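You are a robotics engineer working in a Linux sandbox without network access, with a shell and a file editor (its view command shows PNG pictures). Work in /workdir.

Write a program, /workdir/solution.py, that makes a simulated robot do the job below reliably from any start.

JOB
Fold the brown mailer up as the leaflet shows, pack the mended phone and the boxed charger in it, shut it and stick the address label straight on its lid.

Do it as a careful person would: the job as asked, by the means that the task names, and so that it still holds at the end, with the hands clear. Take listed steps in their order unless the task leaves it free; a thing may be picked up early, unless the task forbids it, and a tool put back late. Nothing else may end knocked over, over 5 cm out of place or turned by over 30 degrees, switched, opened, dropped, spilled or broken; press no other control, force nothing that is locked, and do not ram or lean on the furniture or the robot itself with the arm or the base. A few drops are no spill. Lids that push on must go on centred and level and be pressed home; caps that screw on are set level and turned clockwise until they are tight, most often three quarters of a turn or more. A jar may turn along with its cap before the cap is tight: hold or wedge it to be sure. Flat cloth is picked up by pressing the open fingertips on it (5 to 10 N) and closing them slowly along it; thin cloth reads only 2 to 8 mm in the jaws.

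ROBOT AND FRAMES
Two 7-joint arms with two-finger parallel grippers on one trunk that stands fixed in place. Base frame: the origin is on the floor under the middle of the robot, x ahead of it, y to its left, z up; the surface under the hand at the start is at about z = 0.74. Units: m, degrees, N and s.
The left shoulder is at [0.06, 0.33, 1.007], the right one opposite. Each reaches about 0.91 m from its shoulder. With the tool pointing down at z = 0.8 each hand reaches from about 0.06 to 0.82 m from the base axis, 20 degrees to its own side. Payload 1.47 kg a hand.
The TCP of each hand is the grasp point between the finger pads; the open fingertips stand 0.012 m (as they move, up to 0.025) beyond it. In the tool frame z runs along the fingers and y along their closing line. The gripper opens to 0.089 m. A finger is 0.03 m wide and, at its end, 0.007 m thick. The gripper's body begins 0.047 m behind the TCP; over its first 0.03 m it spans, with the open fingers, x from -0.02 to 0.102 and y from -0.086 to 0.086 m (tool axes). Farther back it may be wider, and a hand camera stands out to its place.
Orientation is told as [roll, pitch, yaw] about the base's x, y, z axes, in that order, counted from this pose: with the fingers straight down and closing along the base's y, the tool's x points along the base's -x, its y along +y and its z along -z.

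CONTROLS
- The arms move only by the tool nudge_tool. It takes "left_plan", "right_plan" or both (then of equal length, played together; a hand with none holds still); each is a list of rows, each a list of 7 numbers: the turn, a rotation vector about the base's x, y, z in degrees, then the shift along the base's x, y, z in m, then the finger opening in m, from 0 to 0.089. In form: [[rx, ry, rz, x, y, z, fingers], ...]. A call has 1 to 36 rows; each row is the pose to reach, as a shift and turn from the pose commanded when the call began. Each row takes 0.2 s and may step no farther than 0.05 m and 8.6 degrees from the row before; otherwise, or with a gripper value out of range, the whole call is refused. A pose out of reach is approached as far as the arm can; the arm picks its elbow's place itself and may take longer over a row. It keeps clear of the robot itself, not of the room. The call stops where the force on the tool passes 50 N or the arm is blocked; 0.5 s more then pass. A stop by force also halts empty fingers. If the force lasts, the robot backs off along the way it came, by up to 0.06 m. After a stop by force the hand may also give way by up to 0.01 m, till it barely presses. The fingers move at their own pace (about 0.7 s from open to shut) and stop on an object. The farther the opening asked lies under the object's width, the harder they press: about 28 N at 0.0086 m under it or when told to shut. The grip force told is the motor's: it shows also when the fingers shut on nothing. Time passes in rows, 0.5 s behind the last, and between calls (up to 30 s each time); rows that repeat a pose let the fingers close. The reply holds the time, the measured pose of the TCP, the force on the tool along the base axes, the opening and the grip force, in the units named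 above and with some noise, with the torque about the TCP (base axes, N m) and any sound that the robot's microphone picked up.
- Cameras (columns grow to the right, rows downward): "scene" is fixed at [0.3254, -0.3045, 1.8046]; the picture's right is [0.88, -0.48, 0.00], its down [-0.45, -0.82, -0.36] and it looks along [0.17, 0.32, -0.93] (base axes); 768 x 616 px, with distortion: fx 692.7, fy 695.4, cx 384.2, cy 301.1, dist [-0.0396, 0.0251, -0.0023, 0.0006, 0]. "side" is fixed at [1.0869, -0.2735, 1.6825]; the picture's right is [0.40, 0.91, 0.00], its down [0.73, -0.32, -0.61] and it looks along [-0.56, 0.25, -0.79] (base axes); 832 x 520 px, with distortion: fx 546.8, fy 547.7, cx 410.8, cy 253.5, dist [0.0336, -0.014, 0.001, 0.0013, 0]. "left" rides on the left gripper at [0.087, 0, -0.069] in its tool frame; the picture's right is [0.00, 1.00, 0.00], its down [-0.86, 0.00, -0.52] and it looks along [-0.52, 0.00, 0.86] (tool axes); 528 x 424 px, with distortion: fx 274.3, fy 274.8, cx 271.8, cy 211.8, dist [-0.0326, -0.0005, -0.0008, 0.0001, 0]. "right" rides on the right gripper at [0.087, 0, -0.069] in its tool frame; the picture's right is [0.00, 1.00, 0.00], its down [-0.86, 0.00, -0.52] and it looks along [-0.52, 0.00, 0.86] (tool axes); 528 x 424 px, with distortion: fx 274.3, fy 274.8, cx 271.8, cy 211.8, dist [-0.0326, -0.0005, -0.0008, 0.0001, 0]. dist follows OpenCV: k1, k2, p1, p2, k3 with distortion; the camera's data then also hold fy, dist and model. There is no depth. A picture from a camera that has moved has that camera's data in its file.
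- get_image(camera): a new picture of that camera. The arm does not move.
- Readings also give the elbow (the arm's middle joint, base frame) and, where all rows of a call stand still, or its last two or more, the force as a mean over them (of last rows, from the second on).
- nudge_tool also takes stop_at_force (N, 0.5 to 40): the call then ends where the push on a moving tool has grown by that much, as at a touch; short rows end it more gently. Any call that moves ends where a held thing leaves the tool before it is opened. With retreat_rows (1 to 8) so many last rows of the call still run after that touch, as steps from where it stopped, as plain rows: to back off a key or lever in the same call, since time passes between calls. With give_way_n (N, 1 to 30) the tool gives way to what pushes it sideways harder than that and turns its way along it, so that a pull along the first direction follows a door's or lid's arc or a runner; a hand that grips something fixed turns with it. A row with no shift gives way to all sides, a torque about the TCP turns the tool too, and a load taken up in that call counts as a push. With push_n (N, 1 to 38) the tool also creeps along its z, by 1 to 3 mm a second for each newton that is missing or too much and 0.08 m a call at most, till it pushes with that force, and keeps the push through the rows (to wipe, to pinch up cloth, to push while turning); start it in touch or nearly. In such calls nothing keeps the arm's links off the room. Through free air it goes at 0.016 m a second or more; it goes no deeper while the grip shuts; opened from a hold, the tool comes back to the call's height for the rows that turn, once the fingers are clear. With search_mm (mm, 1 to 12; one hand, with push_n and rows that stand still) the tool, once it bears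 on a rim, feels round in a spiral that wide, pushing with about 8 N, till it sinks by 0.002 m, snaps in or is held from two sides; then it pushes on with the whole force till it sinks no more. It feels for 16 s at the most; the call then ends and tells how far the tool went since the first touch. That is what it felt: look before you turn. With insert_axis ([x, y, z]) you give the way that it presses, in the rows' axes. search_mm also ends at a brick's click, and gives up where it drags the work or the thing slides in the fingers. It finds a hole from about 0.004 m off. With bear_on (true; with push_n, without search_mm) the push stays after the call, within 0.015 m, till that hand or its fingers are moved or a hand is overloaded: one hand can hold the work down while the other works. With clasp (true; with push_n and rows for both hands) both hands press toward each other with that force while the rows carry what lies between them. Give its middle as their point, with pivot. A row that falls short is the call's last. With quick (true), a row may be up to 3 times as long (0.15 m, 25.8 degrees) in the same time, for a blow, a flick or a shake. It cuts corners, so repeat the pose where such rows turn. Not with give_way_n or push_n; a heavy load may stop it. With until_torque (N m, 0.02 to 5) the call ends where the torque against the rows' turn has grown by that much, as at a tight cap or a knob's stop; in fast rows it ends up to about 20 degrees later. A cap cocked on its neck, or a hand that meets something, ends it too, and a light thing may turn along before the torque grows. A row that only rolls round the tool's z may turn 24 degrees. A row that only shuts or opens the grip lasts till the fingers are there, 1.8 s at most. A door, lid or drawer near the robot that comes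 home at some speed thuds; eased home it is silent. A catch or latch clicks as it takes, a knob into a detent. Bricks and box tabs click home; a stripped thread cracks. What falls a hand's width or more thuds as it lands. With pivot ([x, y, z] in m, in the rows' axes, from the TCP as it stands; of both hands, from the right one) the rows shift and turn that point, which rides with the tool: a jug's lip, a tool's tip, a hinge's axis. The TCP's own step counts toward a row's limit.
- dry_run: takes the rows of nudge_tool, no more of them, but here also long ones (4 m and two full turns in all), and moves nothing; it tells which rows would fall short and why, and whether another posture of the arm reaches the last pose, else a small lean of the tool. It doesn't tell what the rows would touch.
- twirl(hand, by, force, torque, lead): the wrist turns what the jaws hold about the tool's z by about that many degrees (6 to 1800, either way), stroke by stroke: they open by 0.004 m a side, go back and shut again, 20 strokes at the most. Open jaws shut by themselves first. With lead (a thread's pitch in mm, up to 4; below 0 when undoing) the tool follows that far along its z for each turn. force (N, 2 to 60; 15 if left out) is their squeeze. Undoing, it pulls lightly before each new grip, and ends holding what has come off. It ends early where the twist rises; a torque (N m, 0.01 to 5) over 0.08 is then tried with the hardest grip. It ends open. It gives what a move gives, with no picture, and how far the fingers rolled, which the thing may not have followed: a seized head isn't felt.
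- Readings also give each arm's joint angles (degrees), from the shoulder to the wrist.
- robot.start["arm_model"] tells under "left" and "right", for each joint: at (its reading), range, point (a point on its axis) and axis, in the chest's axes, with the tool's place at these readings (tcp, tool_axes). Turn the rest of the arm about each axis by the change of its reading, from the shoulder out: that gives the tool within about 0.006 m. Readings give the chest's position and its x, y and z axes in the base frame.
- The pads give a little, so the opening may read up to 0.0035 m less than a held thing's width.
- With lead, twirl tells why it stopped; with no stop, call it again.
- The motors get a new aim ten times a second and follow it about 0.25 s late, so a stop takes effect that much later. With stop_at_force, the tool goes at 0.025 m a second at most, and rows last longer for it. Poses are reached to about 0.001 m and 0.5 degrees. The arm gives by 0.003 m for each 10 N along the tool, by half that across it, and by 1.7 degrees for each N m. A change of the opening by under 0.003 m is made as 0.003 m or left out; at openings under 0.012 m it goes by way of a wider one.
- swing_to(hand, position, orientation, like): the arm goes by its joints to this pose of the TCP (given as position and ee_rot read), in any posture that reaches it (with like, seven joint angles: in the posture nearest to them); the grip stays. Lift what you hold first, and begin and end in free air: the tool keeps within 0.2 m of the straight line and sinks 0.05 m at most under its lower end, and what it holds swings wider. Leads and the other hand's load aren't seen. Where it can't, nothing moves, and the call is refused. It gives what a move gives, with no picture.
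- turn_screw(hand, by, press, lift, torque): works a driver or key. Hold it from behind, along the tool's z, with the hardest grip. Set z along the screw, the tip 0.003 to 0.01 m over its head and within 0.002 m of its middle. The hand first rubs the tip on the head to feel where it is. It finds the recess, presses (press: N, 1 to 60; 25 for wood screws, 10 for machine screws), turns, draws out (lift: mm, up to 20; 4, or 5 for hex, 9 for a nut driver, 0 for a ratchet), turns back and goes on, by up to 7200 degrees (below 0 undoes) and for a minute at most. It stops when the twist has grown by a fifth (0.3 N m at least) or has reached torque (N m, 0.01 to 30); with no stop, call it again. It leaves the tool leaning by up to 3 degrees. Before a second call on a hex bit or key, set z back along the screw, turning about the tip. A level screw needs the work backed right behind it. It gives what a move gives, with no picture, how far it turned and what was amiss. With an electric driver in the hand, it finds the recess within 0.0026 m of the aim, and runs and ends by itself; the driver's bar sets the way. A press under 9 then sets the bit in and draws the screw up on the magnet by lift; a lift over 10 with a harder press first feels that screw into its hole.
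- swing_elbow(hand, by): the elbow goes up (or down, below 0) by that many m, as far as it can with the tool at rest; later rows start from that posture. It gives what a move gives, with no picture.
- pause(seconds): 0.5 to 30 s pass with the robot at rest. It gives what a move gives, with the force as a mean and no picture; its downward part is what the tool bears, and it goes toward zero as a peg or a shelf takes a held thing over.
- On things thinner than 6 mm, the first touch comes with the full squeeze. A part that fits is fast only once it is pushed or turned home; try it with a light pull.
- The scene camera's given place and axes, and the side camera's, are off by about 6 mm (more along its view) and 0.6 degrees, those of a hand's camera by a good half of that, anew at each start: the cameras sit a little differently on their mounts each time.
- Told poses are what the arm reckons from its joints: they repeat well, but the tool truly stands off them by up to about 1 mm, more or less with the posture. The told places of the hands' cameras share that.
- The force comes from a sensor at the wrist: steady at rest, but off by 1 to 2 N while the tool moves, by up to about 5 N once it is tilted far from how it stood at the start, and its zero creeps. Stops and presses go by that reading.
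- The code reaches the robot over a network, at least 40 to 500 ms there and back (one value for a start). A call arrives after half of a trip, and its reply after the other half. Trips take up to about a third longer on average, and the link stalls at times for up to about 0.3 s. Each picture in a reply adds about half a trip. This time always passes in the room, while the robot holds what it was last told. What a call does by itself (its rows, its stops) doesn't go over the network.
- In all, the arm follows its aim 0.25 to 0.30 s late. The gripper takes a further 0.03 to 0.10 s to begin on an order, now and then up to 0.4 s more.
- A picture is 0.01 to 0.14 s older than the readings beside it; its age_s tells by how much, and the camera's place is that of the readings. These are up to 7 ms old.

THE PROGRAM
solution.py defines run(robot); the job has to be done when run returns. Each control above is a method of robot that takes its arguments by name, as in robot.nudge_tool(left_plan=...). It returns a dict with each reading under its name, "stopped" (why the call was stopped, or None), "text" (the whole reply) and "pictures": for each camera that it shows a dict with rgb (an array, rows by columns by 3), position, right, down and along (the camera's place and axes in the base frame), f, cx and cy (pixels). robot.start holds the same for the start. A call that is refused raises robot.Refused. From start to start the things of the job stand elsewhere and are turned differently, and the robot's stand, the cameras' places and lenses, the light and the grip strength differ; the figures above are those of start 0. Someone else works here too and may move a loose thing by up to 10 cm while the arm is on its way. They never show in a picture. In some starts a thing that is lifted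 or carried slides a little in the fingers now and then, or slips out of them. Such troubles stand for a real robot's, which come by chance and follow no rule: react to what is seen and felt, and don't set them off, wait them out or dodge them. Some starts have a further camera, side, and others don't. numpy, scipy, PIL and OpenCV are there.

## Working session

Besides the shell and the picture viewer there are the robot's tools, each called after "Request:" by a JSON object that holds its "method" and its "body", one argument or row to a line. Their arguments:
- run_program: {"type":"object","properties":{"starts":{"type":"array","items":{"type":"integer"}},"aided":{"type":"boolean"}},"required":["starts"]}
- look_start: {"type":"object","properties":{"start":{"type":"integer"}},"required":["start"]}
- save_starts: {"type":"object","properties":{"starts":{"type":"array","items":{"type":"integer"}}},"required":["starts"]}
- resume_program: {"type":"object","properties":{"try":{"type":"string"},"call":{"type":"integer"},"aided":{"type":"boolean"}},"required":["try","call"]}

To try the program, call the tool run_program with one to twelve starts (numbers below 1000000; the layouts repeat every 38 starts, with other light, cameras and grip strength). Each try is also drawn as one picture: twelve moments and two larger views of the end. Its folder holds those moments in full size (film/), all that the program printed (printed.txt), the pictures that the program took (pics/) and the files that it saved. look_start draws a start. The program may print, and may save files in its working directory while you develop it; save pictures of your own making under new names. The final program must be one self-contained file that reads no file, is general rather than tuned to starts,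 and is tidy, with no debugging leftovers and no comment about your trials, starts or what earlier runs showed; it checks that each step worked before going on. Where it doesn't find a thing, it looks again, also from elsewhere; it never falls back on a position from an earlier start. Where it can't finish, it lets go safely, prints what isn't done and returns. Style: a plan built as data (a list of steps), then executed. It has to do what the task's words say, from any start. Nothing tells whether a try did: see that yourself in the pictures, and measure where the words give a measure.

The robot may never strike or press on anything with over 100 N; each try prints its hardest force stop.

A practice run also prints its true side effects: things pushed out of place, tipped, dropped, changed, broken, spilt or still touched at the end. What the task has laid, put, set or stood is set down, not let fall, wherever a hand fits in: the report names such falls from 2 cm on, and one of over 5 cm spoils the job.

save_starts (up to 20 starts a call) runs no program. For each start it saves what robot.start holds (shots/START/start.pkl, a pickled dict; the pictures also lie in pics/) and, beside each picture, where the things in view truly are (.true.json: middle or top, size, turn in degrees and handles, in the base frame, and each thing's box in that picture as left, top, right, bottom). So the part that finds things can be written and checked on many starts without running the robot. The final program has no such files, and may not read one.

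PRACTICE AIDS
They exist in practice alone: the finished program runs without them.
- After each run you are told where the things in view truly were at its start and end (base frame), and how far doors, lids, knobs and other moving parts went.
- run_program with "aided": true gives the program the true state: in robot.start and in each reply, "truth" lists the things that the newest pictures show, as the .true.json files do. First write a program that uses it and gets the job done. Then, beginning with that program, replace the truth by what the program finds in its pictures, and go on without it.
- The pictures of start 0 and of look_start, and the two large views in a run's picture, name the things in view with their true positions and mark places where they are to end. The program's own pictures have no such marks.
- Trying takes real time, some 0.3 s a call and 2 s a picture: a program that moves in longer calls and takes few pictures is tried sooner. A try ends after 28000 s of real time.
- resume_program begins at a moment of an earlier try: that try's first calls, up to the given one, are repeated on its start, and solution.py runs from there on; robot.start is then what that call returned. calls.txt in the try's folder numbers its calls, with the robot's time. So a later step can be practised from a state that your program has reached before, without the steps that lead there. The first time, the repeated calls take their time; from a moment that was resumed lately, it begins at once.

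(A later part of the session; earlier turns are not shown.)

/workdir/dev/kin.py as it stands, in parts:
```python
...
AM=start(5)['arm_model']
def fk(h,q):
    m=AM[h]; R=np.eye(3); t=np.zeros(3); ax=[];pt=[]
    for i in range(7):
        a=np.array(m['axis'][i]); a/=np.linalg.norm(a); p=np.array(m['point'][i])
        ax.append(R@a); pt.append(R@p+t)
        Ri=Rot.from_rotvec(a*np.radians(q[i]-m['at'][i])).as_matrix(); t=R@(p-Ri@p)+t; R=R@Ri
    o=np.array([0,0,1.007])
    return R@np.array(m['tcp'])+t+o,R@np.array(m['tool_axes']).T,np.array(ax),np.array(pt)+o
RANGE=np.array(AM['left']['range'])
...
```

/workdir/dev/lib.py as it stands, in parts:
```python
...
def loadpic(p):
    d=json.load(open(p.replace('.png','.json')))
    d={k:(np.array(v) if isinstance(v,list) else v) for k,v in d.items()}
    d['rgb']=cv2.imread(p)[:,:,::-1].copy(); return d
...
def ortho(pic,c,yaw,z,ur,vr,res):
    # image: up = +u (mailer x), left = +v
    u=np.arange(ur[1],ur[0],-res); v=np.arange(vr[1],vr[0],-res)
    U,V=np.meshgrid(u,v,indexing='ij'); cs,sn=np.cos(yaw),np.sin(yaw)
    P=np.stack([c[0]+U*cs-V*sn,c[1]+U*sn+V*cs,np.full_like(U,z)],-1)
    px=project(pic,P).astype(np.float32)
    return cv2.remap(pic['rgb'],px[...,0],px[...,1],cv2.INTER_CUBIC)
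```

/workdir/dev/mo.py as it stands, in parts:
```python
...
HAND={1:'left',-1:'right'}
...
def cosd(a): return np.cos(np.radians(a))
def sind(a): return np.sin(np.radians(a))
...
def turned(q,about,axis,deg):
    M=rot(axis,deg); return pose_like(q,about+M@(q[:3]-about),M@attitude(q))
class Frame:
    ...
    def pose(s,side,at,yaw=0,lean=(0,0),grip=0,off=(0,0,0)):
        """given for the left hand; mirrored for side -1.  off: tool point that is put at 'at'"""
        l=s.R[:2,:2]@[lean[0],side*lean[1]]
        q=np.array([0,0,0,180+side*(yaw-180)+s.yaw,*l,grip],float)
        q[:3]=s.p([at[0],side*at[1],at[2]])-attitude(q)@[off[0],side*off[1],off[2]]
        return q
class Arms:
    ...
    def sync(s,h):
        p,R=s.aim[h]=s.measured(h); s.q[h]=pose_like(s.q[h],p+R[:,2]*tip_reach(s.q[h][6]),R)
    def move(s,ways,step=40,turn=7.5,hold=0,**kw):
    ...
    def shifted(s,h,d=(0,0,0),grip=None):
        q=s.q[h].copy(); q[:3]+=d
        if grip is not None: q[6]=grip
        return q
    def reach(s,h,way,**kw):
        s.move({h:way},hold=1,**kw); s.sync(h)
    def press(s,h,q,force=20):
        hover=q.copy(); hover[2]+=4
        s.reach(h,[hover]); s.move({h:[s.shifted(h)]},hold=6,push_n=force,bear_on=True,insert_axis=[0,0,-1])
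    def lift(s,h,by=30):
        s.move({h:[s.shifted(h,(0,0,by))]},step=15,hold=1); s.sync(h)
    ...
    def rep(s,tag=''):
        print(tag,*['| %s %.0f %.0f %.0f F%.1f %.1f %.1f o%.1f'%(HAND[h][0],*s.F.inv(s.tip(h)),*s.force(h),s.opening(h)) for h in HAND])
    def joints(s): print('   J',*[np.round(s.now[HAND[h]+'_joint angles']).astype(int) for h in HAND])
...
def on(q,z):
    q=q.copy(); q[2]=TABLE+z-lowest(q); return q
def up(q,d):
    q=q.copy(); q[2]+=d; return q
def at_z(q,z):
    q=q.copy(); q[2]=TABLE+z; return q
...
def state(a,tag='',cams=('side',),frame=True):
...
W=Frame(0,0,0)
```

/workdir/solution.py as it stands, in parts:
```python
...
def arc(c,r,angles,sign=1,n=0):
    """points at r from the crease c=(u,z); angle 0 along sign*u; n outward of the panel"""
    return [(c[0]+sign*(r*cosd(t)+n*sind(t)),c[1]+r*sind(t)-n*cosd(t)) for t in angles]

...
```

Request:
{"method": "run_program", "body": {
  "starts": [21],
  "aided": true
}}

```text
start 21: the program ran to its end; ended at 6 s after 24 calls; force stops 0; side effects: none; picture: runs/041_start21/film.png
truly, at the start (base frame, m): brown mailer middle [0.427, 0.02, 0.741], turned -94.0 degrees; mended phone middle [0.54, -0.405, 0.754], turned -141.0 degrees; brown mailer inside top [0.431, 0.019, 0.743], turned -94.0 degrees; boxed charger middle [0.467, -0.314, 0.756], turned -141.0 degrees; address label middle [0.484, 0.349, 0.815], turned -126.0 degrees; brown mailer left outer wall middle [0.437, 0.143, 0.741], turned to -0.0 degrees (shut 90.0, open 0.0); brown mailer left wall top middle [0.439, 0.177, 0.741], turned to -0.0 degrees (shut 90.0, open 0.0); brown mailer left inner wall middle [0.442, 0.21, 0.741], turned to -0.0 degrees (shut 90.0, open 0.0); brown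 mailer left front ear middle [0.355, 0.138, 0.741], turned to -0.0 degrees (shut 90.0, open 0.0); brown mailer left back ear middle [0.516, 0.126, 0.741], turned to 0.0 degrees (shut 90.0, open 0.0); label feeder middle [0.533, 0.314, 0.777], turned -126.0 degrees; brown mailer front wall middle [0.346, 0.026, 0.741], turned to 0.0 degrees (shut 90.0, open 0.0); brown mailer back wall middle [0.509, 0.013, 0.741], turned to -0.0 degrees (shut 90.0, open 0.0); brown mailer left lid wing middle [0.597, 0.112, 0.741], turned to 0.0 degrees (shut 90.0, open 0.0); brown mailer lid middle [0.59, 0.008, 0.741], turned to -0.0 degrees (shut 90.0, open 0.0); brown mailer right inner wall middle [0.413, -0.171, 0.741], turned to -0.0 degrees (shut 90.0, open 0.0)
truly, at the end (base frame, m): brown mailer middle [0.427, 0.02, 0.741], turned -94.0 degrees; mended phone middle [0.54, -0.405, 0.754], turned -141.0 degrees; brown mailer inside top [0.431, 0.019, 0.743], turned -94.0 degrees; boxed charger middle [0.467, -0.314, 0.756], turned -141.0 degrees; address label middle [0.484, 0.349, 0.815], turned -126.0 degrees; brown mailer left inner wall middle [0.442, 0.21, 0.741], turned to -0.0 degrees (shut 90.0, open 0.0); brown mailer left wall top middle [0.439, 0.177, 0.741], turned to -0.0 degrees (shut 90.0, open 0.0); yellow job board middle [0.506, -0.362, 0.743], turned -141.0 degrees; brown mailer left outer wall middle [0.437, 0.143, 0.741], turned to -0.0 degrees (shut 90.0, open 0.0); label feeder middle [0.533, 0.314, 0.777], turned -126.0 degrees; brown mailer left front ear middle [0.355, 0.138, 0.741], turned to -0.0 degrees (shut 90.0, open 0.0); brown mailer left back ear middle [0.516, 0.126, 0.741], turned to 0.0 degrees (shut 90.0, open 0.0); brown mailer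 right inner wall middle [0.413, -0.171, 0.741], turned to -0.0 degrees (shut 90.0, open 0.0); brown mailer front wall middle [0.346, 0.026, 0.741], turned to 0.0 degrees (shut 90.0, open 0.0); brown mailer right wall top middle [0.416, -0.138, 0.741], turned to -0.0 degrees (shut 90.0, open 0.0); brown mailer left lid wing middle [0.597, 0.112, 0.741], turned to 0.0 degrees (shut 90.0, open 0.0)
truly, parts that move: brown mailer left outer wall turns from 90 (shut) to 0 (open) degrees: -0 at the start, -0 to -0 on the way, -0 at the end; brown mailer left wall top turns from 90 (shut) to 0 (open) degrees: -0 at the start, -0 to -0 on the way, -0 at the end; brown mailer left inner wall turns from 90 (shut) to 0 (open) degrees: -0 at the start, -0 to -0 on the way, -0 at the end; brown mailer left front ear turns from 90 (shut) to 0 (open) degrees: -0 at the start, -0 to -0 on the way, -0 at the end; brown mailer left back ear turns from 90 (shut) to 0 (open) degrees: 0 at the start, 0 to 0 on the way, 0 at the end; brown mailer front wall turns from 90 (shut) to 0 (open) degrees: 0 at the start, 0 to 0 on the way, 0 at the end; brown mailer back wall turns from 90 (shut) to 0 (open) degrees: -0 at the start, -0 to -0 on the way, -0 at the end; brown mailer left lid wing turns from 90 (shut) to 0 (open) degrees: 0 at the start, 0 to 0 on the way, 0 at the end
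t hand would fall short: row 5, 6, 7, 8 (row 5: joint 1, 6 at its end (1 is at the shoulder); short by 0.011 m and 0.0 degrees; no clear posture reaches the last pose from here)
90 (-30, 40) y60 [2, 3, 4, 5, 6, 7, 8] left hand would fall short: row 4, 5, 6, 7, 8 (row 4: the arm would meet the robot's body; short by 0.01 m and 0.0 degrees; no clear posture reaches the last pose from here)
90 (-15, 50) y0 [2, 3, 4, 5, 6, 7, 8] left hand would fall short: row 7, 8 (row 7: the arm would meet the robot's body; short by 0.023 m and 0.0 degrees; no clear posture reaches the last pose from here; it does with the tool turned by [23.0, 16.0, -11.0] degrees about the base axes)
90 (-15, 50) y60 [2, 3, 4, 5, 6, 7, 8] left hand would fall short: row 7, 8 (row 7: the arm would meet the robot's body; short by 0.023 m and 0.0 degrees; no clear posture reaches the last pose from here; it does with the tool turned by [23.0, 16.0, -11.0] degrees about the base axes)
90 (0, 55) y0 [2, 3, 4, 5, 6, 7, 8] left hand would fall short: row 7, 8 (row 7: the arm would meet the robot's body; short by 0.005 m and 0.0 degrees; no clear posture reaches the last pose from here; it does with the tool turned by [0.0, 17.0, -25.0] degrees about the base axes)
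90 (0, 55) y60 [2, 3, 4, 5, 6, 7, 8] left hand would fall short: row 7, 8 (row 7: the arm would meet the robot's body; short by 0.005 m and 0.0 degrees; no clear posture reaches the last pose from here; it does with the tool turned by [0.0, 17.0, -25.0] degrees about the base axes)
180 (0, 55) y0 [3, 4, 5, 6, 7, 8, 9] every row is in reach
180 (0, 55) y60 [3, 4, 5, 6, 7, 8, 9] every row is in reach
-90 (-45, 0) y150 [5, 6, 7, 8, 9, 10, 11] left hand would fall short: row 9, 10, 11 (row 9: the arm would meet the robot's body; short by 0.02 m and 0.0 degrees; no clear posture reaches the last pose from here)
0 (-45, 0) y150 [3, 4, 5, 6, 7, 8, 9] left hand would fall short: row 5, 6, 7, 8, 9 (row 5: the arm would meet the robot's body; short by 0.038 m and 0.0 degrees; no clear posture reaches the last pose from here)
180 (-45, 0) y150 [3, 4, 5, 6, 7, 8, 9] left hand would fall short: row 9 (row 9: the arm would meet the robot's body; short by 0.013 m and 0.0 degrees; no clear posture reaches the last pose from here)
roll [3, 4, 5, 6] every row is in reach
ear [2, 3, 4, 5, 6, 7] left hand would fall short: row 7 (row 7: the arm would meet the robot's body; short by 0.019 m and 0.0 degrees; another posture of the arm reaches the last pose)
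```

```bash
cd /workdir; head -12 runs/041_start21/printed.txt | sed 's/left hand would fall short//; s/no clear posture reaches the last pose from here/NCP/' | cut -c1-230
```

```text
-90 (-45, 0) y0 [5, 6, 7, 8, 9, 10, 11] : row 8, 9, 10, 11 (row 8: the arm would meet the robot's body; short by 0.021 m and 0.0 degrees; NCP)
-90 (-45, 0) y60 [5, 6, 7, 8, 9, 10, 11] : row 8, 9, 10, 11 (row 8: the arm would meet the robot's body; short by 0.021 m and 0.0 degrees; NCP)
0 (-45, 0) y0 [3, 4, 5, 6, 7, 8, 9] : row 5, 6, 7, 8, 9 (row 5: the arm would meet the robot's body; short by 0.038 m and 0.0 degrees; NCP)
0 (-45, 0) y60 [3, 4, 5, 6, 7, 8, 9] : row 5, 6, 7, 8, 9 (row 5: the arm would meet the robot's body; short by 0.038 m and 0.0 degrees; NCP)
-60 (-40, 20) y0 [4, 5, 6, 7, 8, 9, 10] : row 7, 8, 9, 10 (row 7: the arm would meet the robot's body; short by 0.024 m and 0.0 degrees; NCP)
-60 (-40, 20) y60 [4, 5, 6, 7, 8, 9, 10] : row 7, 8, 9, 10 (row 7: the arm would meet the robot's body; short by 0.024 m and 0.0 degrees; NCP)
0 (-30, 40) y0 [3, 4, 5, 6, 7, 8, 9] : row 5, 6, 7, 8, 9 (row 5: the arm would meet the robot's body; short by 0.03 m and 0.0 degrees; NCP)
0 (-30, 40) y60 [3, 4, 5, 6, 7, 8, 9] : row 5, 6, 7, 8, 9 (row 5: the arm would meet the robot's body; short by 0.03 m and 0.0 degrees; NCP)
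90 (-30, 40) y0 [2, 3, 4, 5, 6, 7, 8] : row 5, 6, 7, 8 (row 5: joint 1, 6 at its end (1 is at the shoulder); short by 0.011 m and 0.0 degrees; NCP)
90 (-30, 40) y60 [2, 3, 4, 5, 6, 7, 8] : row 4, 5, 6, 7, 8 (row 4: the arm would meet the robot's body; short by 0.01 m and 0.0 degrees; NCP)
90 (-15, 50) y0 [2, 3, 4, 5, 6, 7, 8] : row 7, 8 (row 7: the arm would meet the robot's body; short by 0.023 m and 0.0 degrees; NCP; it does with the tool turned by [23.0, 16.0, -11.0] degrees about the base axes)
90 (-15, 50) y60 [2, 3, 4, 5, 6, 7, 8] : row 7, 8 (row 7: the arm would meet the robot's body; short by 0.023 m and 0.0 degrees; NCP; it does with the tool turned by [23.0, 16.0, -11.0] degrees about the base axes)
```

```bash
cd /workdir; ls runs/041_start21/pics runs/041_start21/film; python3 -c "
import cv2,glob
f=sorted(glob.glob('runs/041_start21/film/*'))[-1]; im=cv2.imread(f); print(f,im.shape)
ims=[cv2.resize(cv2.imread(g),(768,600)) for g in sorted(glob.glob('runs/041_start21/pics/*.png'))[-2:]]
import numpy as np
cv2.imwrite('dev/m.png',np.hstack(ims))"
```

```text
runs/041_start21/film:
00_0s.png
01_0s.png
02_5s.png
03_5s.png
04_5s.png
05_5s.png
06_6s.png
07_6s.png
08_6s.png
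09_6s.png
10_6s.png
11_6s.png

runs/041_start21/pics:
000_left.json
000_left.png
000_right.json
000_right.png
000_scene.json
000_scene.png
000_side.json
000_side.png
024_scene.json
024_scene.png
025_side.json
025_side.png
runs/041_start21/film/11_6s.png (400, 640, 3)
```

View /workdir/dev/m.png

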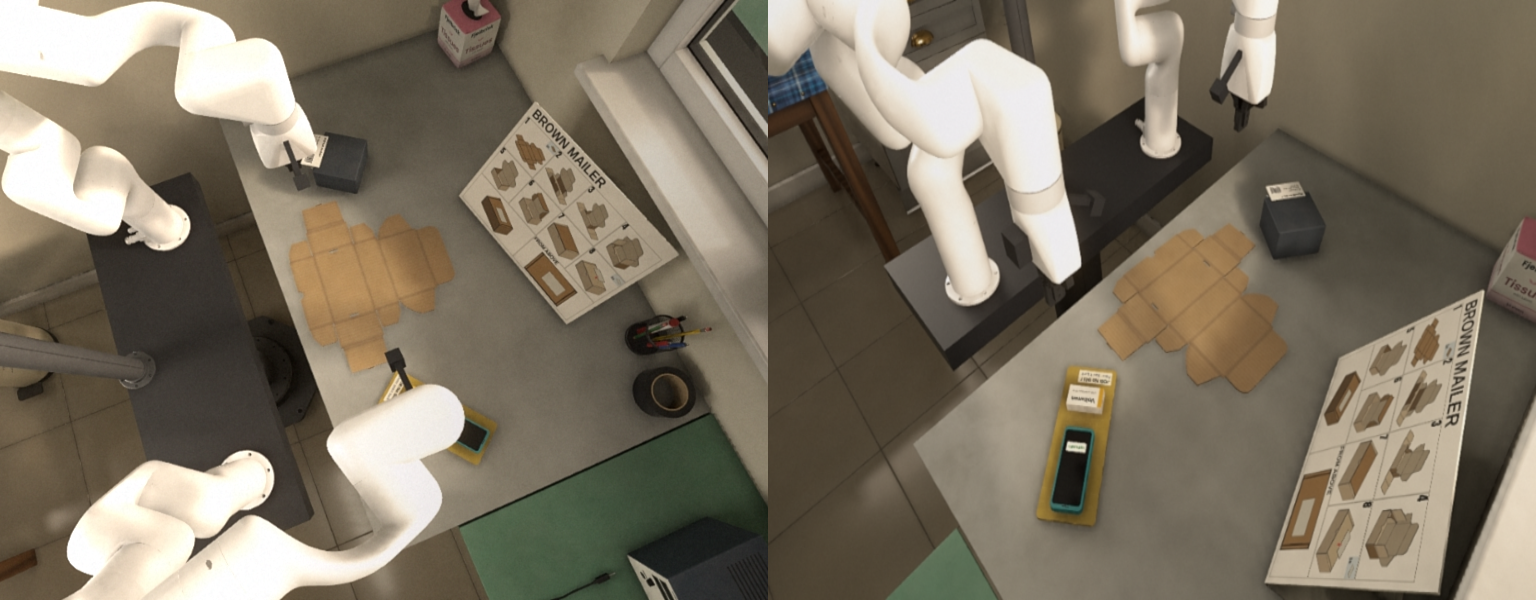

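```bash
cd /workdir
cat > dev/s1.py <<'EOF'
def park(a,yaws):
    a.move({h:[at_z(a.q[h],260),W.pose(h,(420,230,260),yaws[h])] for h in yaws},hold=1)
    for h in yaws: a.sync(h)
def drag(a,goal):
    for i in range(3):
        F=state(a,'drag')
        if np.hypot(*(F.o-goal.o)[:2])<4 and abs(F.yaw-goal.yaw)<1.2: break
        P=lambda F,h:F.pose(h,(20,125,3),180,grip=0)
        a.move({h:[up(P(F,h),60),up(P(F,h),4)] for h in HAND},hold=1)
        a.move({h:[a.shifted(h)] for h in HAND},hold=4,push_n=6)
        n=int(max(np.hypot(*(F.o-goal.o)[:2]),abs(F.yaw-goal.yaw)*2.2)/6)+1
        def Q(t,h):
            q=P(Frame(*(F.o+(goal.o-F.o)*t)[:2],F.yaw+(goal.yaw-F.yaw)*t),h); q[2]=a.q[h][2]; return q
        a.move({h:[Q(t,h) for t in np.linspace(0,1.0,n+1)[1:]] for h in HAND},hold=1,push_n=6)
        a.move({h:[a.shifted(h,(0,0,60))] for h in HAND},hold=1)
        for h in HAND: a.sync(h)
def arc(c,r,angles,sign=1,n=0):
    """points at r from the crease c=(u,z); angle 0 along sign*u; n outward of the panel"""
    return [(c[0]+sign*(r*cosd(t)+n*sind(t)),c[1]+r*sind(t)-n*cosd(t)) for t in angles]
def scoop(F,h,u,v,z): return F.pose(h,(u,v,z),180,(-45,0),off=(15,0,0))
def raise_base(a):
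    F=a.F
    hold=on(F.pose(-1,(92,50,3),180,(10,0),50),3)
    S=lambda u,z:scoop(a.F,1,u,55,z)
    a.move({-1:[up(hold,100),up(hold,100),up(hold,20)],1:[F.pose(1,(-30,90,120),180,(-15,-20)),F.pose(1,(-70,70,100),180,(-45,-15)),S(-125,30)]})
    a.press(-1,hold,20); a.rep('hold'); state(a,'held'); a.joints()
    a.reach(1,[S(-125,-17)]); a.move({1:[S(-99,-17)]},hold=1)
    a.move({1:[S(*p) for p in arc((51.5,1.5),148,np.arange(0,91,5),-1,1.5)]},step=15,hold=1); a.rep('raised'); a.joints()
    a.move({1:[S(*p) for p in arc((51.5,1.5),148,np.arange(90,29,-6),-1,1.5)]+[S(-125,70),S(-125,130)]},step=20); state(a,'up',frame=False)
def lay_base(a):
    a.lift(-1,30)
    P=lambda u,z:a.F.pose(-1,(u,50,z),180)
    a.move({-1:[P(92,150)]+[P(*p) for p in arc((51.5,1.5),85,np.arange(75,4,-5),-1,-8)]},step=20,hold=1); a.lift(-1,40); state(a,'laid')
def bend_back(a):
    F=a.F
    hold=on(F.pose(1,(-28,0,3),180,(-55,0),50),3)
    a.move({-1:[at_z(a.q[-1],200),F.pose(-1,(60,104,200),200),F.pose(-1,(195,104,170),270,(-10,0))],1:[a.q[1],a.q[1],up(hold,40)]})
    a.press(1,hold,20); a.rep('hold'); F=state(a,'held'); a.joints()
    def P(b,r=134,v=104): return F.pose(-1,(65.5+151*cosd(b),104,151*sind(b)-np.interp(b,(50,90),(32,17))) if b<90 else (59.5+r*cosd(b),v,r*sind(b)+2),270)
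    a.reach(-1,[F.pose(-1,(200,104,55),270)])
    a.move({-1:[P(b) for b in np.arange(37,138,4)]},step=15,hold=1); a.rep('130'); state(a,'bent',frame=False)
    a.move({-1:[P(b) for b in np.arange(130,59,-10)]+[F.pose(-1,(160,104,220),270)]},step=25,hold=1); state(a,'free',frame=False)
def base_hold(F,h): return on(F.pose(h,(16,50,3),10,(0,0),44),3)
def fold_front(a):
    F=a.F
    a.lift(1,25)
    hold=base_hold(F,-1)
    S=lambda u,z:scoop(a.F,1,u,55,z)
    a.move({1:[S(-125,40)],-1:[at_z(a.q[-1],260),F.pose(-1,(20,170,260),120),F.pose(-1,(0,70,240),10),F.pose(-1,(0,50,100),10,grip=44),up(hold,20)]})
    a.press(-1,hold,22); a.rep('hold'); F=state(a,'held'); a.joints()
    a.reach(1,[S(-125,-17)]); a.move({1:[S(-97,-17),S(-97,10)]},step=12)
    A=lambda angles:[S(*p) for p in arc((-51.5,1.5),50,angles,-1,2)]
    a.move({1:A(np.arange(25,140,6))},step=12,hold=1); a.rep('130'); state(a,'bent',frame=False)
    a.move({1:A([125,110,95,80,65])+[S(-110,70),S(-110,130)]}); state(a,'free')
def slide(a,h,goal):
    for i in range(3):
        F=a.F; d=goal.o-F.o
        if abs(d[0])<2.5 and abs(F.yaw-goal.yaw)<1: break
        a.sync(h); a.move({h:[a.shifted(h)]},hold=5,push_n=9)
        q=turned(a.q[h],F.o,Z,goal.yaw-F.yaw); q[0]+=d[0]
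        a.move({h:[q]},step=4,turn=1,hold=2,push_n=9); state(a,'slid')
    a.move({h:[a.shifted(h)]},hold=6,push_n=20,bear_on=True,insert_axis=[0,0,-1]); state(a,'held')
def fold_ears(a,h,lean=72):
    F=a.F
    def E(k,e,v,r=30): return F.pose(h,(k*(45+r*cosd(lean)-e*sind(lean)),v,1.5+r*sind(lean)+max(e,0)*cosd(lean)),100,(0,55),off=(15,0,0))
    a.reach(h,[F.pose(h,(-70,170,170),150,(0,-10)),F.pose(h,(-60,170,150),120,(10,30)),up(E(1,-25,165),60),E(1,-25,165),E(1,-25,116)]); a.joints()
    for k,last in ((1,15),(-1,15)):
        path=[(0,116),(18,114),(30,104),(36,90),(34,76),(27,64),(last,57)]
        a.move({h:[E(k,*p) for p in path]},step=10,hold=2); a.rep('ear'); state(a,'ear',frame=False)
        a.move({h:[E(k,*p) for p in ((27,64),(34,76),(36,90),(36,112))]},step=15,hold=1); state(a,'free',frame=False)
        a.move({h:[E(k,36,150)]+([E(-1,-22,150),E(-1,-22,116)] if k>0 else [up(E(-1,36,170),90)])},step=20)
    a.joints()
def swap_hold(a,h):
    """h takes over the hold on the base"""
    F=a.F; hold=base_hold(F,h)
    a.lift(-h,25)
    a.move({-h:[F.pose(-h,(0,50,100),10,grip=44),F.pose(-h,(-10,170,150),10),F.pose(-h,(-50,190,170),100)],h:[F.pose(h,(-10,190,170),100,(10,20)),F.pose(h,(-10,190,170),60),F.pose(h,(-10,170,150),10)]})
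    F=state(a,'swap'); hold=base_hold(F,h)
    a.move({h:[F.pose(h,(0,50,100),10,grip=44),up(hold,20)]}); a.press(h,hold,20); state(a,'held')
def run(robot):
    a=Arms(robot); edge={21:280,5:430,17:480}[START]
    park(a,{1:180,-1:180}); drag(a,Frame(edge+80,0,0))
    raise_base(a); lay_base(a); bend_back(a); fold_front(a); slide(a,-1,Frame(edge+28,0,0))
    fold_ears(a,1); swap_hold(a,1); fold_ears(a,-1)
EOF
echo "START=21" > dev/x.py; cat dev/mo.py dev/s1.py dev/x.py > solution.py
```

```text
(no output)
```

Request:
{"method": "run_program", "body": {
  "starts": [21],
  "aided": true
}}

```text
start 21: the program ran to its end; ended at 168 s after 91 calls; force stops 1, the hardest at 50 N; side effects: post box is still touched; pressed on wallx+ with the arm or base; picture: runs/042_start21/film.png
truly, at the start (base frame, m): brown mailer middle [0.427, 0.02, 0.741], turned -94.0 degrees; mended phone middle [0.54, -0.405, 0.754], turned -141.0 degrees; brown mailer inside top [0.431, 0.019, 0.743], turned -94.0 degrees; boxed charger middle [0.467, -0.314, 0.756], turned -141.0 degrees; address label middle [0.484, 0.349, 0.815], turned -126.0 degrees; brown mailer left outer wall middle [0.437, 0.143, 0.741], turned to -0.0 degrees (shut 90.0, open 0.0); brown mailer left wall top middle [0.439, 0.177, 0.741], turned to -0.0 degrees (shut 90.0, open 0.0); brown mailer left inner wall middle [0.442, 0.21, 0.741], turned to -0.0 degrees (shut 90.0, open 0.0); brown mailer left front ear middle [0.355, 0.138, 0.741], turned to -0.0 degrees (shut 90.0, open 0.0); brown mailer left back ear middle [0.516, 0.126, 0.741], turned to 0.0 degrees (shut 90.0, open 0.0); label feeder middle [0.533, 0.314, 0.777], turned -126.0 degrees; brown mailer front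 wall middle [0.346, 0.026, 0.741], turned to 0.0 degrees (shut 90.0, open 0.0); brown mailer back wall middle [0.509, 0.013, 0.741], turned to -0.0 degrees (shut 90.0, open 0.0); brown mailer left lid wing middle [0.597, 0.112, 0.741], turned to 0.0 degrees (shut 90.0, open 0.0); brown mailer lid middle [0.59, 0.008, 0.741], turned to -0.0 degrees (shut 90.0, open 0.0); brown mailer right inner wall middle [0.413, -0.171, 0.741], turned to -0.0 degrees (shut 90.0, open 0.0)
truly, at the end (base frame, m): brown mailer middle [0.319, 0.032, 0.741], turned -90.0 degrees; mended phone middle [0.54, -0.405, 0.754], turned -141.0 degrees; brown mailer inside top [0.323, 0.032, 0.743], turned -90.0 degrees; boxed charger middle [0.467, -0.314, 0.756], turned -141.0 degrees; address label middle [0.484, 0.349, 0.815], turned -126.0 degrees; brown mailer back wall middle [0.39, 0.032, 0.765], turned to 50.3 degrees (shut 90.0, open 0.0); brown mailer front wall middle [0.25, 0.032, 0.766], turned to 54.2 degrees (shut 90.0, open 0.0); brown mailer left outer wall middle [0.319, 0.156, 0.742], turned to 0.0 degrees (shut 90.0, open 0.0); brown mailer left back ear middle [0.389, 0.144, 0.764], turned to 0.0 degrees (shut 90.0, open 0.0); brown mailer left front ear middle [0.25, 0.144, 0.765], turned to 0.0 degrees (shut 90.0, open 0.0); brown mailer lid middle [0.442, 0.032, 0.827], turned to -0.4 degrees (shut 90.0, open 0.0); brown mailer left wall top middle [0.319, 0.19, 0.742], turned to 0.2 degrees (shut 90.0, open 0.0); brown mailer right inner wall middle [0.319, -0.159, 0.742], turned to -0.0 degrees (shut 90.0, open 0.0); brown mailer right front ear middle [0.268, -0.067, 0.777], turned to 67.7 degrees (shut 90.0, open 0.0); brown mailer left lid wing middle [0.442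, 0.136, 0.827], turned to 0.0 degrees (shut 90.0, open 0.0); brown mailer right wall top middle [0.319, -0.126, 0.742], turned to 0.3 degrees (shut 90.0, open 0.0)
truly, parts that move: brown mailer left outer wall turns from 90 (shut) to 0 (open) degrees: -0 at the start, -0 to 0.3 on the way, 0 at the end; brown mailer left wall top turns from 90 (shut) to 0 (open) degrees: -0 at the start, -0 to 0.3 on the way, 0.2 at the end; brown mailer left inner wall turns from 90 (shut) to 0 (open) degrees: -0 at the start, -0 to -0 on the way, -0 at the end; brown mailer left front ear turns from 90 (shut) to 0 (open) degrees: -0 at the start, -0 to 0.1 on the way, 0 at the end; brown mailer left back ear turns from 90 (shut) to 0 (open) degrees: 0 at the start, 0 to 0 on the way, 0 at the end; brown mailer front wall turns from 90 (shut) to 0 (open) degrees: 0 at the start, 0 to 132.7 on the way, 54.2 at the end; brown mailer back wall turns from 90 (shut) to 0 (open) degrees: -0 at the start, -0.1 to 122 on the way, 50.3 at the end; brown mailer left lid wing turns from 90 (shut) to 0 (open) degrees: 0 at the start, 0 to 0 on the way, 0 at the end
 stopped in row 3 (left hand): the arm was blocked (forearm on something outside); the commanded pose is now the measured one
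ear | l -3 145 68 F0.3 0.1 0.3 o0.0 | r 3 -58 4 F-0.3 0.4 0.7 o43.6
## ear [0.311, 0.013, 0.741] -91.0 0 F=67 B=50
  note: ['the left forearm leant on something, up to 76 N', 'hardest press of base, trunk or arm so far: 98 N']
  stopped: stopped in row 2 (left hand): the arm was blocked (forearm on something outside); the commanded pose is now the measured one
## free [0.312, 0.013, 0.741] -91.0 0 F=67 B=50
  note: ['the left forearm leant on something, up to 84 N', 'hardest press of base, trunk or arm so far: 98 N']
  stopped: stopped in row 2 (left hand): the arm was blocked (forearm on something outside); the commanded pose is now the measured one
   J [ 73 -46 -83 170 -10  25 -67] [  72    8  -22  148    7   24 -131]
  note: ['hardest press of base, trunk or arm so far: 98 N']
  note: ['hardest press of base, trunk or arm so far: 98 N']
## swap [0.312, 0.013, 0.741] -91.0 0 rw=42
  note: ['hardest press of base, trunk or arm so far: 98 N']
  note: ['hardest press of base, trunk or arm so far: 98 N']
  note: ['hardest press of base, trunk or arm so far: 98 N']
## held [0.312, 0.013, 0.741] -91.0 0 F=67 B=50
  note: ['hardest press of base, trunk or arm so far: 98 N']
  stopped: stopped in row 24 (left hand): the force on the tool passed its limit at 50 N (the readings are from after the stop); the commanded pose is now the measured one
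   J [ 105   15  -57  146   26   29 -145] [ 108  -51 -108  155   32   12 -118]
  note: ['hardest press of base, trunk or arm so far: 98 N']
ear | l 19 51 3 F0.1 0.5 2.5 o44.0 | r 38 -65 23 F0.1 0.0 -0.2 o0.0
## ear [0.315, 0.023, 0.741] -88.0 0 F=67 B=50 rw=41
  note: ['hardest press of base, trunk or arm so far: 98 N']
## free [0.315, 0.023, 0.741] -88.0 0 F=67 B=50
  note: ["right hand out of reach, approached as far as the arm can: row 7 (row 7: the arm would meet the robot's body; short by 0.008 m and 0.0 degrees)", 'hardest press of base, trunk or arm so far: 98 N']
  note: ['hardest press of base, trunk or arm so far: 98 N']
ear | l 18 51 3 F-0.4 0.4 3.3 o44.0 | r -42 -66 22 F0.0 -0.9 0.0 o0.0
## ear [0.319, 0.032, 0.741] -90.0 0 F=52 B=50 rfe=131
  note: ['hardest press of base, trunk or arm so far: 98 N']
## free [0.319, 0.032, 0.741] -90.0 0 F=54 B=50 rfe=68
  note: ['hardest press of base, trunk or arm so far: 98 N']
   J [ 105   15  -57  146   26   28 -145] [ 52 -84 -95 174 -46  49 -55]
```

```bash
cd /workdir; grep -v "note: \['hardest" runs/042_start21/printed.txt | cut -c1-210 | head -42
```

```text
## drag [0.427, 0.02, 0.741] -94.0 0 
## drag [0.376, 0.004, 0.742] -92.0 0 
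## drag [0.364, 0.001, 0.742] -91.0 0 
hold | l -135 55 19 F0.5 0.7 0.6 o0.0 | r 93 -48 5 F-6.4 -3.0 20.4 o52.0
## held [0.363, 0.0, 0.742] -90.0 0 
   J [ 29   2  55 161 -80  47 154] [ 43  27 -10 116  14  46  24]
raised | l 39 55 139 F-0.7 0.6 0.8 o0.0 | r 95 -50 5 F-4.6 -2.4 19.9 o52.0
   J [ 17 -14  31 152 -73  26 114] [ 43  27 -10 116  14  46  25]
## up [0.374, 0.001, 0.772] -91.0 35 B=35
  stopped: stopped in row 3 (right hand): the held thing left the tool; the commanded pose is now the measured one
## laid [0.363, 0.001, 0.742] -91.0 0 B=33
hold | l -28 -0 14 F-2.0 5.8 20.1 o51.2 | r 195 -104 170 F0.0 0.1 0.0 o0.0
## held [0.363, 0.001, 0.741] -91.0 0 B=33
   J [  25   26   48  146 -102   70  157] [ 40  10 -15 114  -3  48 118]
130 | l -29 -1 14 F-3.0 5.7 22.7 o51.6 | r -39 -104 93 F0.9 -1.4 0.7 o0.0
## bent [0.363, 0.001, 0.741] -91.0 0 B=122 lid=2 tuck=-2 rw=77
## free [0.363, 0.001, 0.741] -91.0 0 B=48 rw=42
  stopped: stopped in row 3 (left hand): the held thing left the tool; the commanded pose is now the measured one
hold | l -136 55 30 F0.8 0.5 0.8 o0.0 | r 17 -49 3 F-6.3 -2.9 21.3 o46.0
## held [0.364, 0.001, 0.741] -91.0 0 B=48 rw=42
   J [ 22  -4  63 162 -74  43 150] [  68   15  -25  138   14   29 -138]
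130 | l -25 54 28 F-0.8 0.1 3.8 o0.0 | r 19 -48 3 F-2.6 -2.1 20.8 o45.6
## bent [0.367, 0.003, 0.741] -92.0 0 F=133 B=48 rw=42
## free [0.367, 0.003, 0.741] -92.0 0 F=68 B=48 rw=42
  stopped: stopped in row 6 (right hand): the held thing left the tool; the commanded pose is now the measured one
## slid [0.356, 0.007, 0.741] -92.0 0 F=67 B=49 rw=42
## slid [0.324, 0.014, 0.741] -93.0 0 F=67 B=49 rw=42
## slid [0.311, 0.014, 0.741] -92.0 0 F=67 B=49 rw=42
## held [0.311, 0.014, 0.741] -92.0 0 F=67 B=49 rw=42
  note: ['the left forearm leant on something, up to 42 N', 'hardest press of base, trunk or arm so far: 41 N']
  stopped: stopped in row 15 (left hand): the arm was blocked; the commanded pose is now the measured one
   J [ 57 -58 -39 165 -14  64 -14] [  72    8  -22  148    7   24 -131]
  note: ['the left forearm leant on something, up to 79 N', 'hardest press of base, trunk or arm so far: 75 N']
  stopped: stopped in row 12 (left hand): the arm was blocked (forearm on something outside); the commanded pose is now the measured one
ear | l 1 150 82 F0.5 0.1 0.0 o0.0 | r 3 -58 4 F-0.2 0.4 0.4 o43.6
## ear [0.311, 0.014, 0.741] -92.0 0 F=67 B=49
  note: ['the left forearm leant on something, up to 53 N', 'hardest press of base, trunk or arm so far: 75 N']
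  stopped: stopped in row 2 (left hand): the arm was blocked (forearm on something outside); the commanded pose is now the measured one
## free [0.311, 0.015, 0.741] -92.0 0 F=67 B=49
  note: ['the left forearm leant on something, up to 78 N', 'hardest press of base, trunk or arm so far: 75 N']
  stopped: stopped in row 2 (left hand): the arm was blocked (forearm on something outside); the commanded pose is now the measured one
  note: ['the left forearm leant on something, up to 100 N', 'hardest press of base, trunk or arm so far: 98 N']
```

View /workdir/runs/042_start21/film.png

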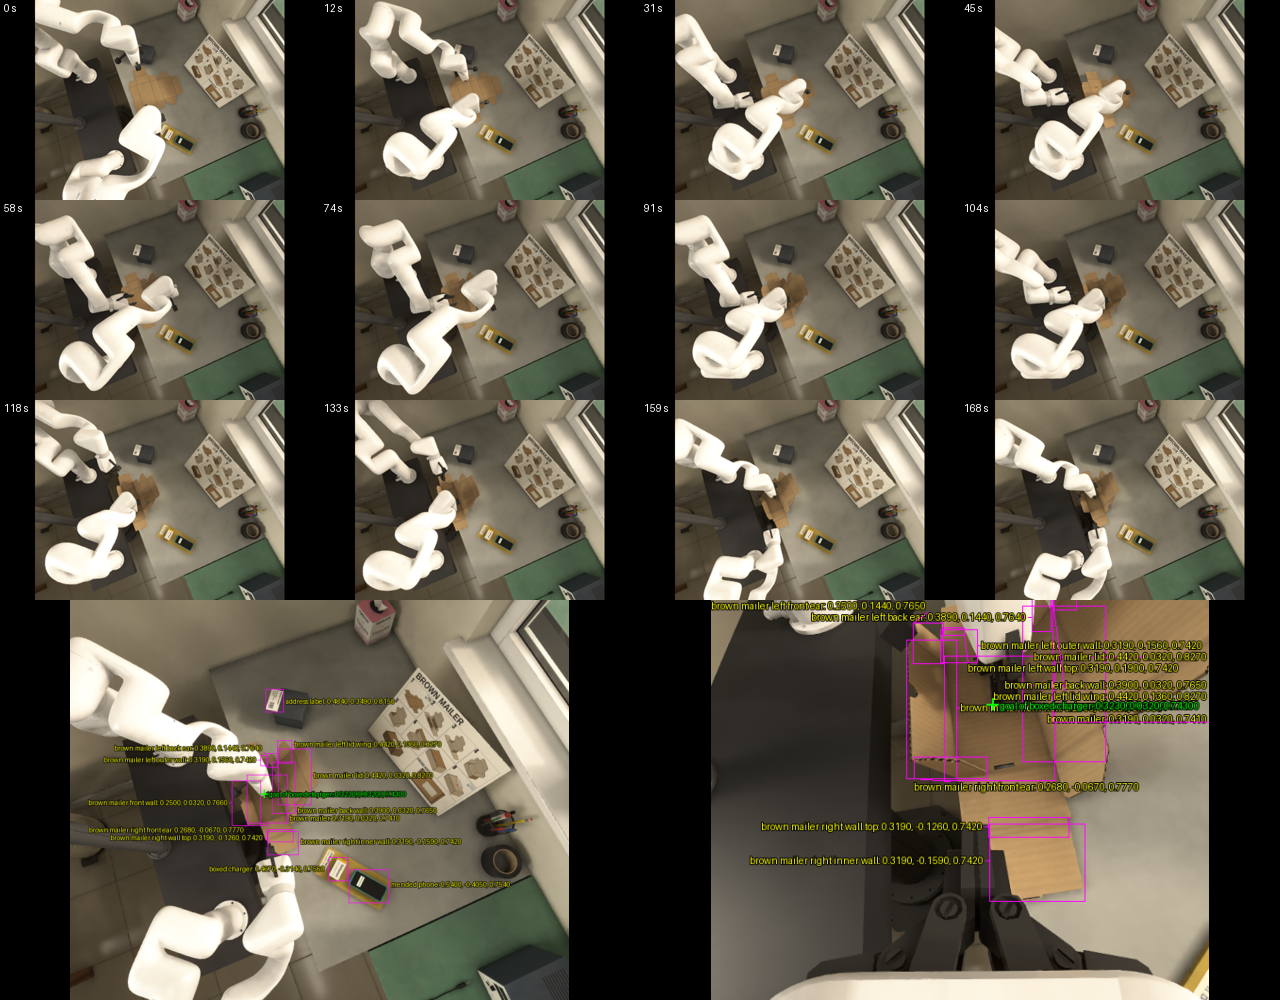

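```bash
cd /workdir; cat > dev/t1.py <<'EOF'
import sys; sys.path.insert(0,'dev')
from kin import *
np.set_printoptions(precision=3,suppress=True,linewidth=160)
for h,q in (('left',[57,-58,-39,165,-14,64,-14]),('left',[73,-46,-83,170,-10,25,-67]),('right',[52,-84,-95,174,-46,49,-55]),('right',[108,-51,-108,155,32,12,-118]),('left',[39.7,-14.4,-14.2,120.3,-3.7,73.7,-153.2])):
    p,R,ax,pt=fk(h,q); print(h,q); print(pt.T, p)
print(np.array(AM['left']['axis'])); print(RANGE.T)
EOF
python3 dev/t1.py; grep -n "elbow" runs/042_start21/calls.txt | head -3; sed -n 1,5p runs/042_start21/calls.txt | cut -c1-200
```

```text
left [57, -58, -39, 165, -14, 64, -14]
[[ 0.06   0.06  -0.075 -0.036  0.231  0.231  0.276]
 [ 0.33   0.33   0.538  0.538  0.317  0.317  0.24 ]
 [ 1.007  1.007  1.162  1.197  1.14   1.14   1.055]] [0.254 0.194 0.914]
left [73, -46, -83, 170, -10, 25, -67]
[[ 0.06   0.06  -0.002  0.05   0.25   0.25   0.321]
 [ 0.33   0.33   0.532  0.543  0.348  0.348  0.277]
 [ 1.007  1.007  1.211  1.215  1.002  1.002  0.931]] [0.313 0.177 0.819]
right [52, -84, -95, 174, -46, 49, -55]
[[ 0.06   0.06  -0.119 -0.079  0.213  0.213  0.283]
 [-0.33  -0.33  -0.56  -0.592 -0.402 -0.402 -0.304]
 [ 1.007  1.007  1.038  1.033  0.989  0.989  0.959]] [ 0.284 -0.182  0.874]
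right [108, -51, -108, 155, 32, 12, -118]
[[ 0.06   0.06   0.13   0.181  0.322  0.322  0.384]
 [-0.33  -0.33  -0.547 -0.541 -0.312 -0.312 -0.262]
 [ 1.007  1.007  1.191  1.179  0.952  0.952  0.859]] [ 0.388 -0.14   0.771]
left [39.7, -14.4, -14.2, 120.3, -3.7, 73.7, -153.2]
[[0.06  0.06  0.004 0.05  0.365 0.365 0.432]
 [0.33  0.33  0.377 0.355 0.201 0.201 0.166]
 [1.007 1.007 1.291 1.303 1.282 1.282 1.185]] [0.433 0.166 1.035]
[[ 0.     0.    -1.   ]
 [ 0.643  0.766  0.   ]
 [ 0.176 -0.148 -0.973]
 [ 0.449  0.892 -0.054]
 [-0.859  0.447  0.251]
 [ 0.462  0.887  0.   ]
 [-0.     0.     1.   ]]
[[-175. -116. -175.   -3. -175.  -95. -175.]
 [ 175.  118.  175.  181.  175.  178.  175.]]
1 6.2 s nudge_tool
2 7.4 s nudge_tool
3 7.5 s get_image
4 10.0 s nudge_tool
5 11.6 s nudge_tool
```

```bash
cd /workdir; cat > dev/t2.py <<'EOF'
import sys; sys.path.insert(0,'dev')
from lib import *
ims=[]
for s in range(38):
    p=loadpic(f'shots/{s}/pics/000_scene.png')
    im=ortho(p,(0,0),0,0.74,(-0.25,1.15),(-0.95,0.95),0.006)[:,:,::-1].copy()
    for y in (-0.6,0.6): 
        x=int((0.95-y)/0.006); cv2.line(im,(x,0),(x,im.shape[0]),(0,0,255),1)
    cv2.putText(im,str(s),(4,20),0,0.6,(0,255,255),2); ims.append(im)
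ims+=[ims[0]*0]*4
cv2.imwrite('dev/m.png',np.vstack([np.hstack(ims[i*6:i*6+6]) for i in range(7)]))
EOF
python3 dev/t2.py
```

```text
(no output)
```

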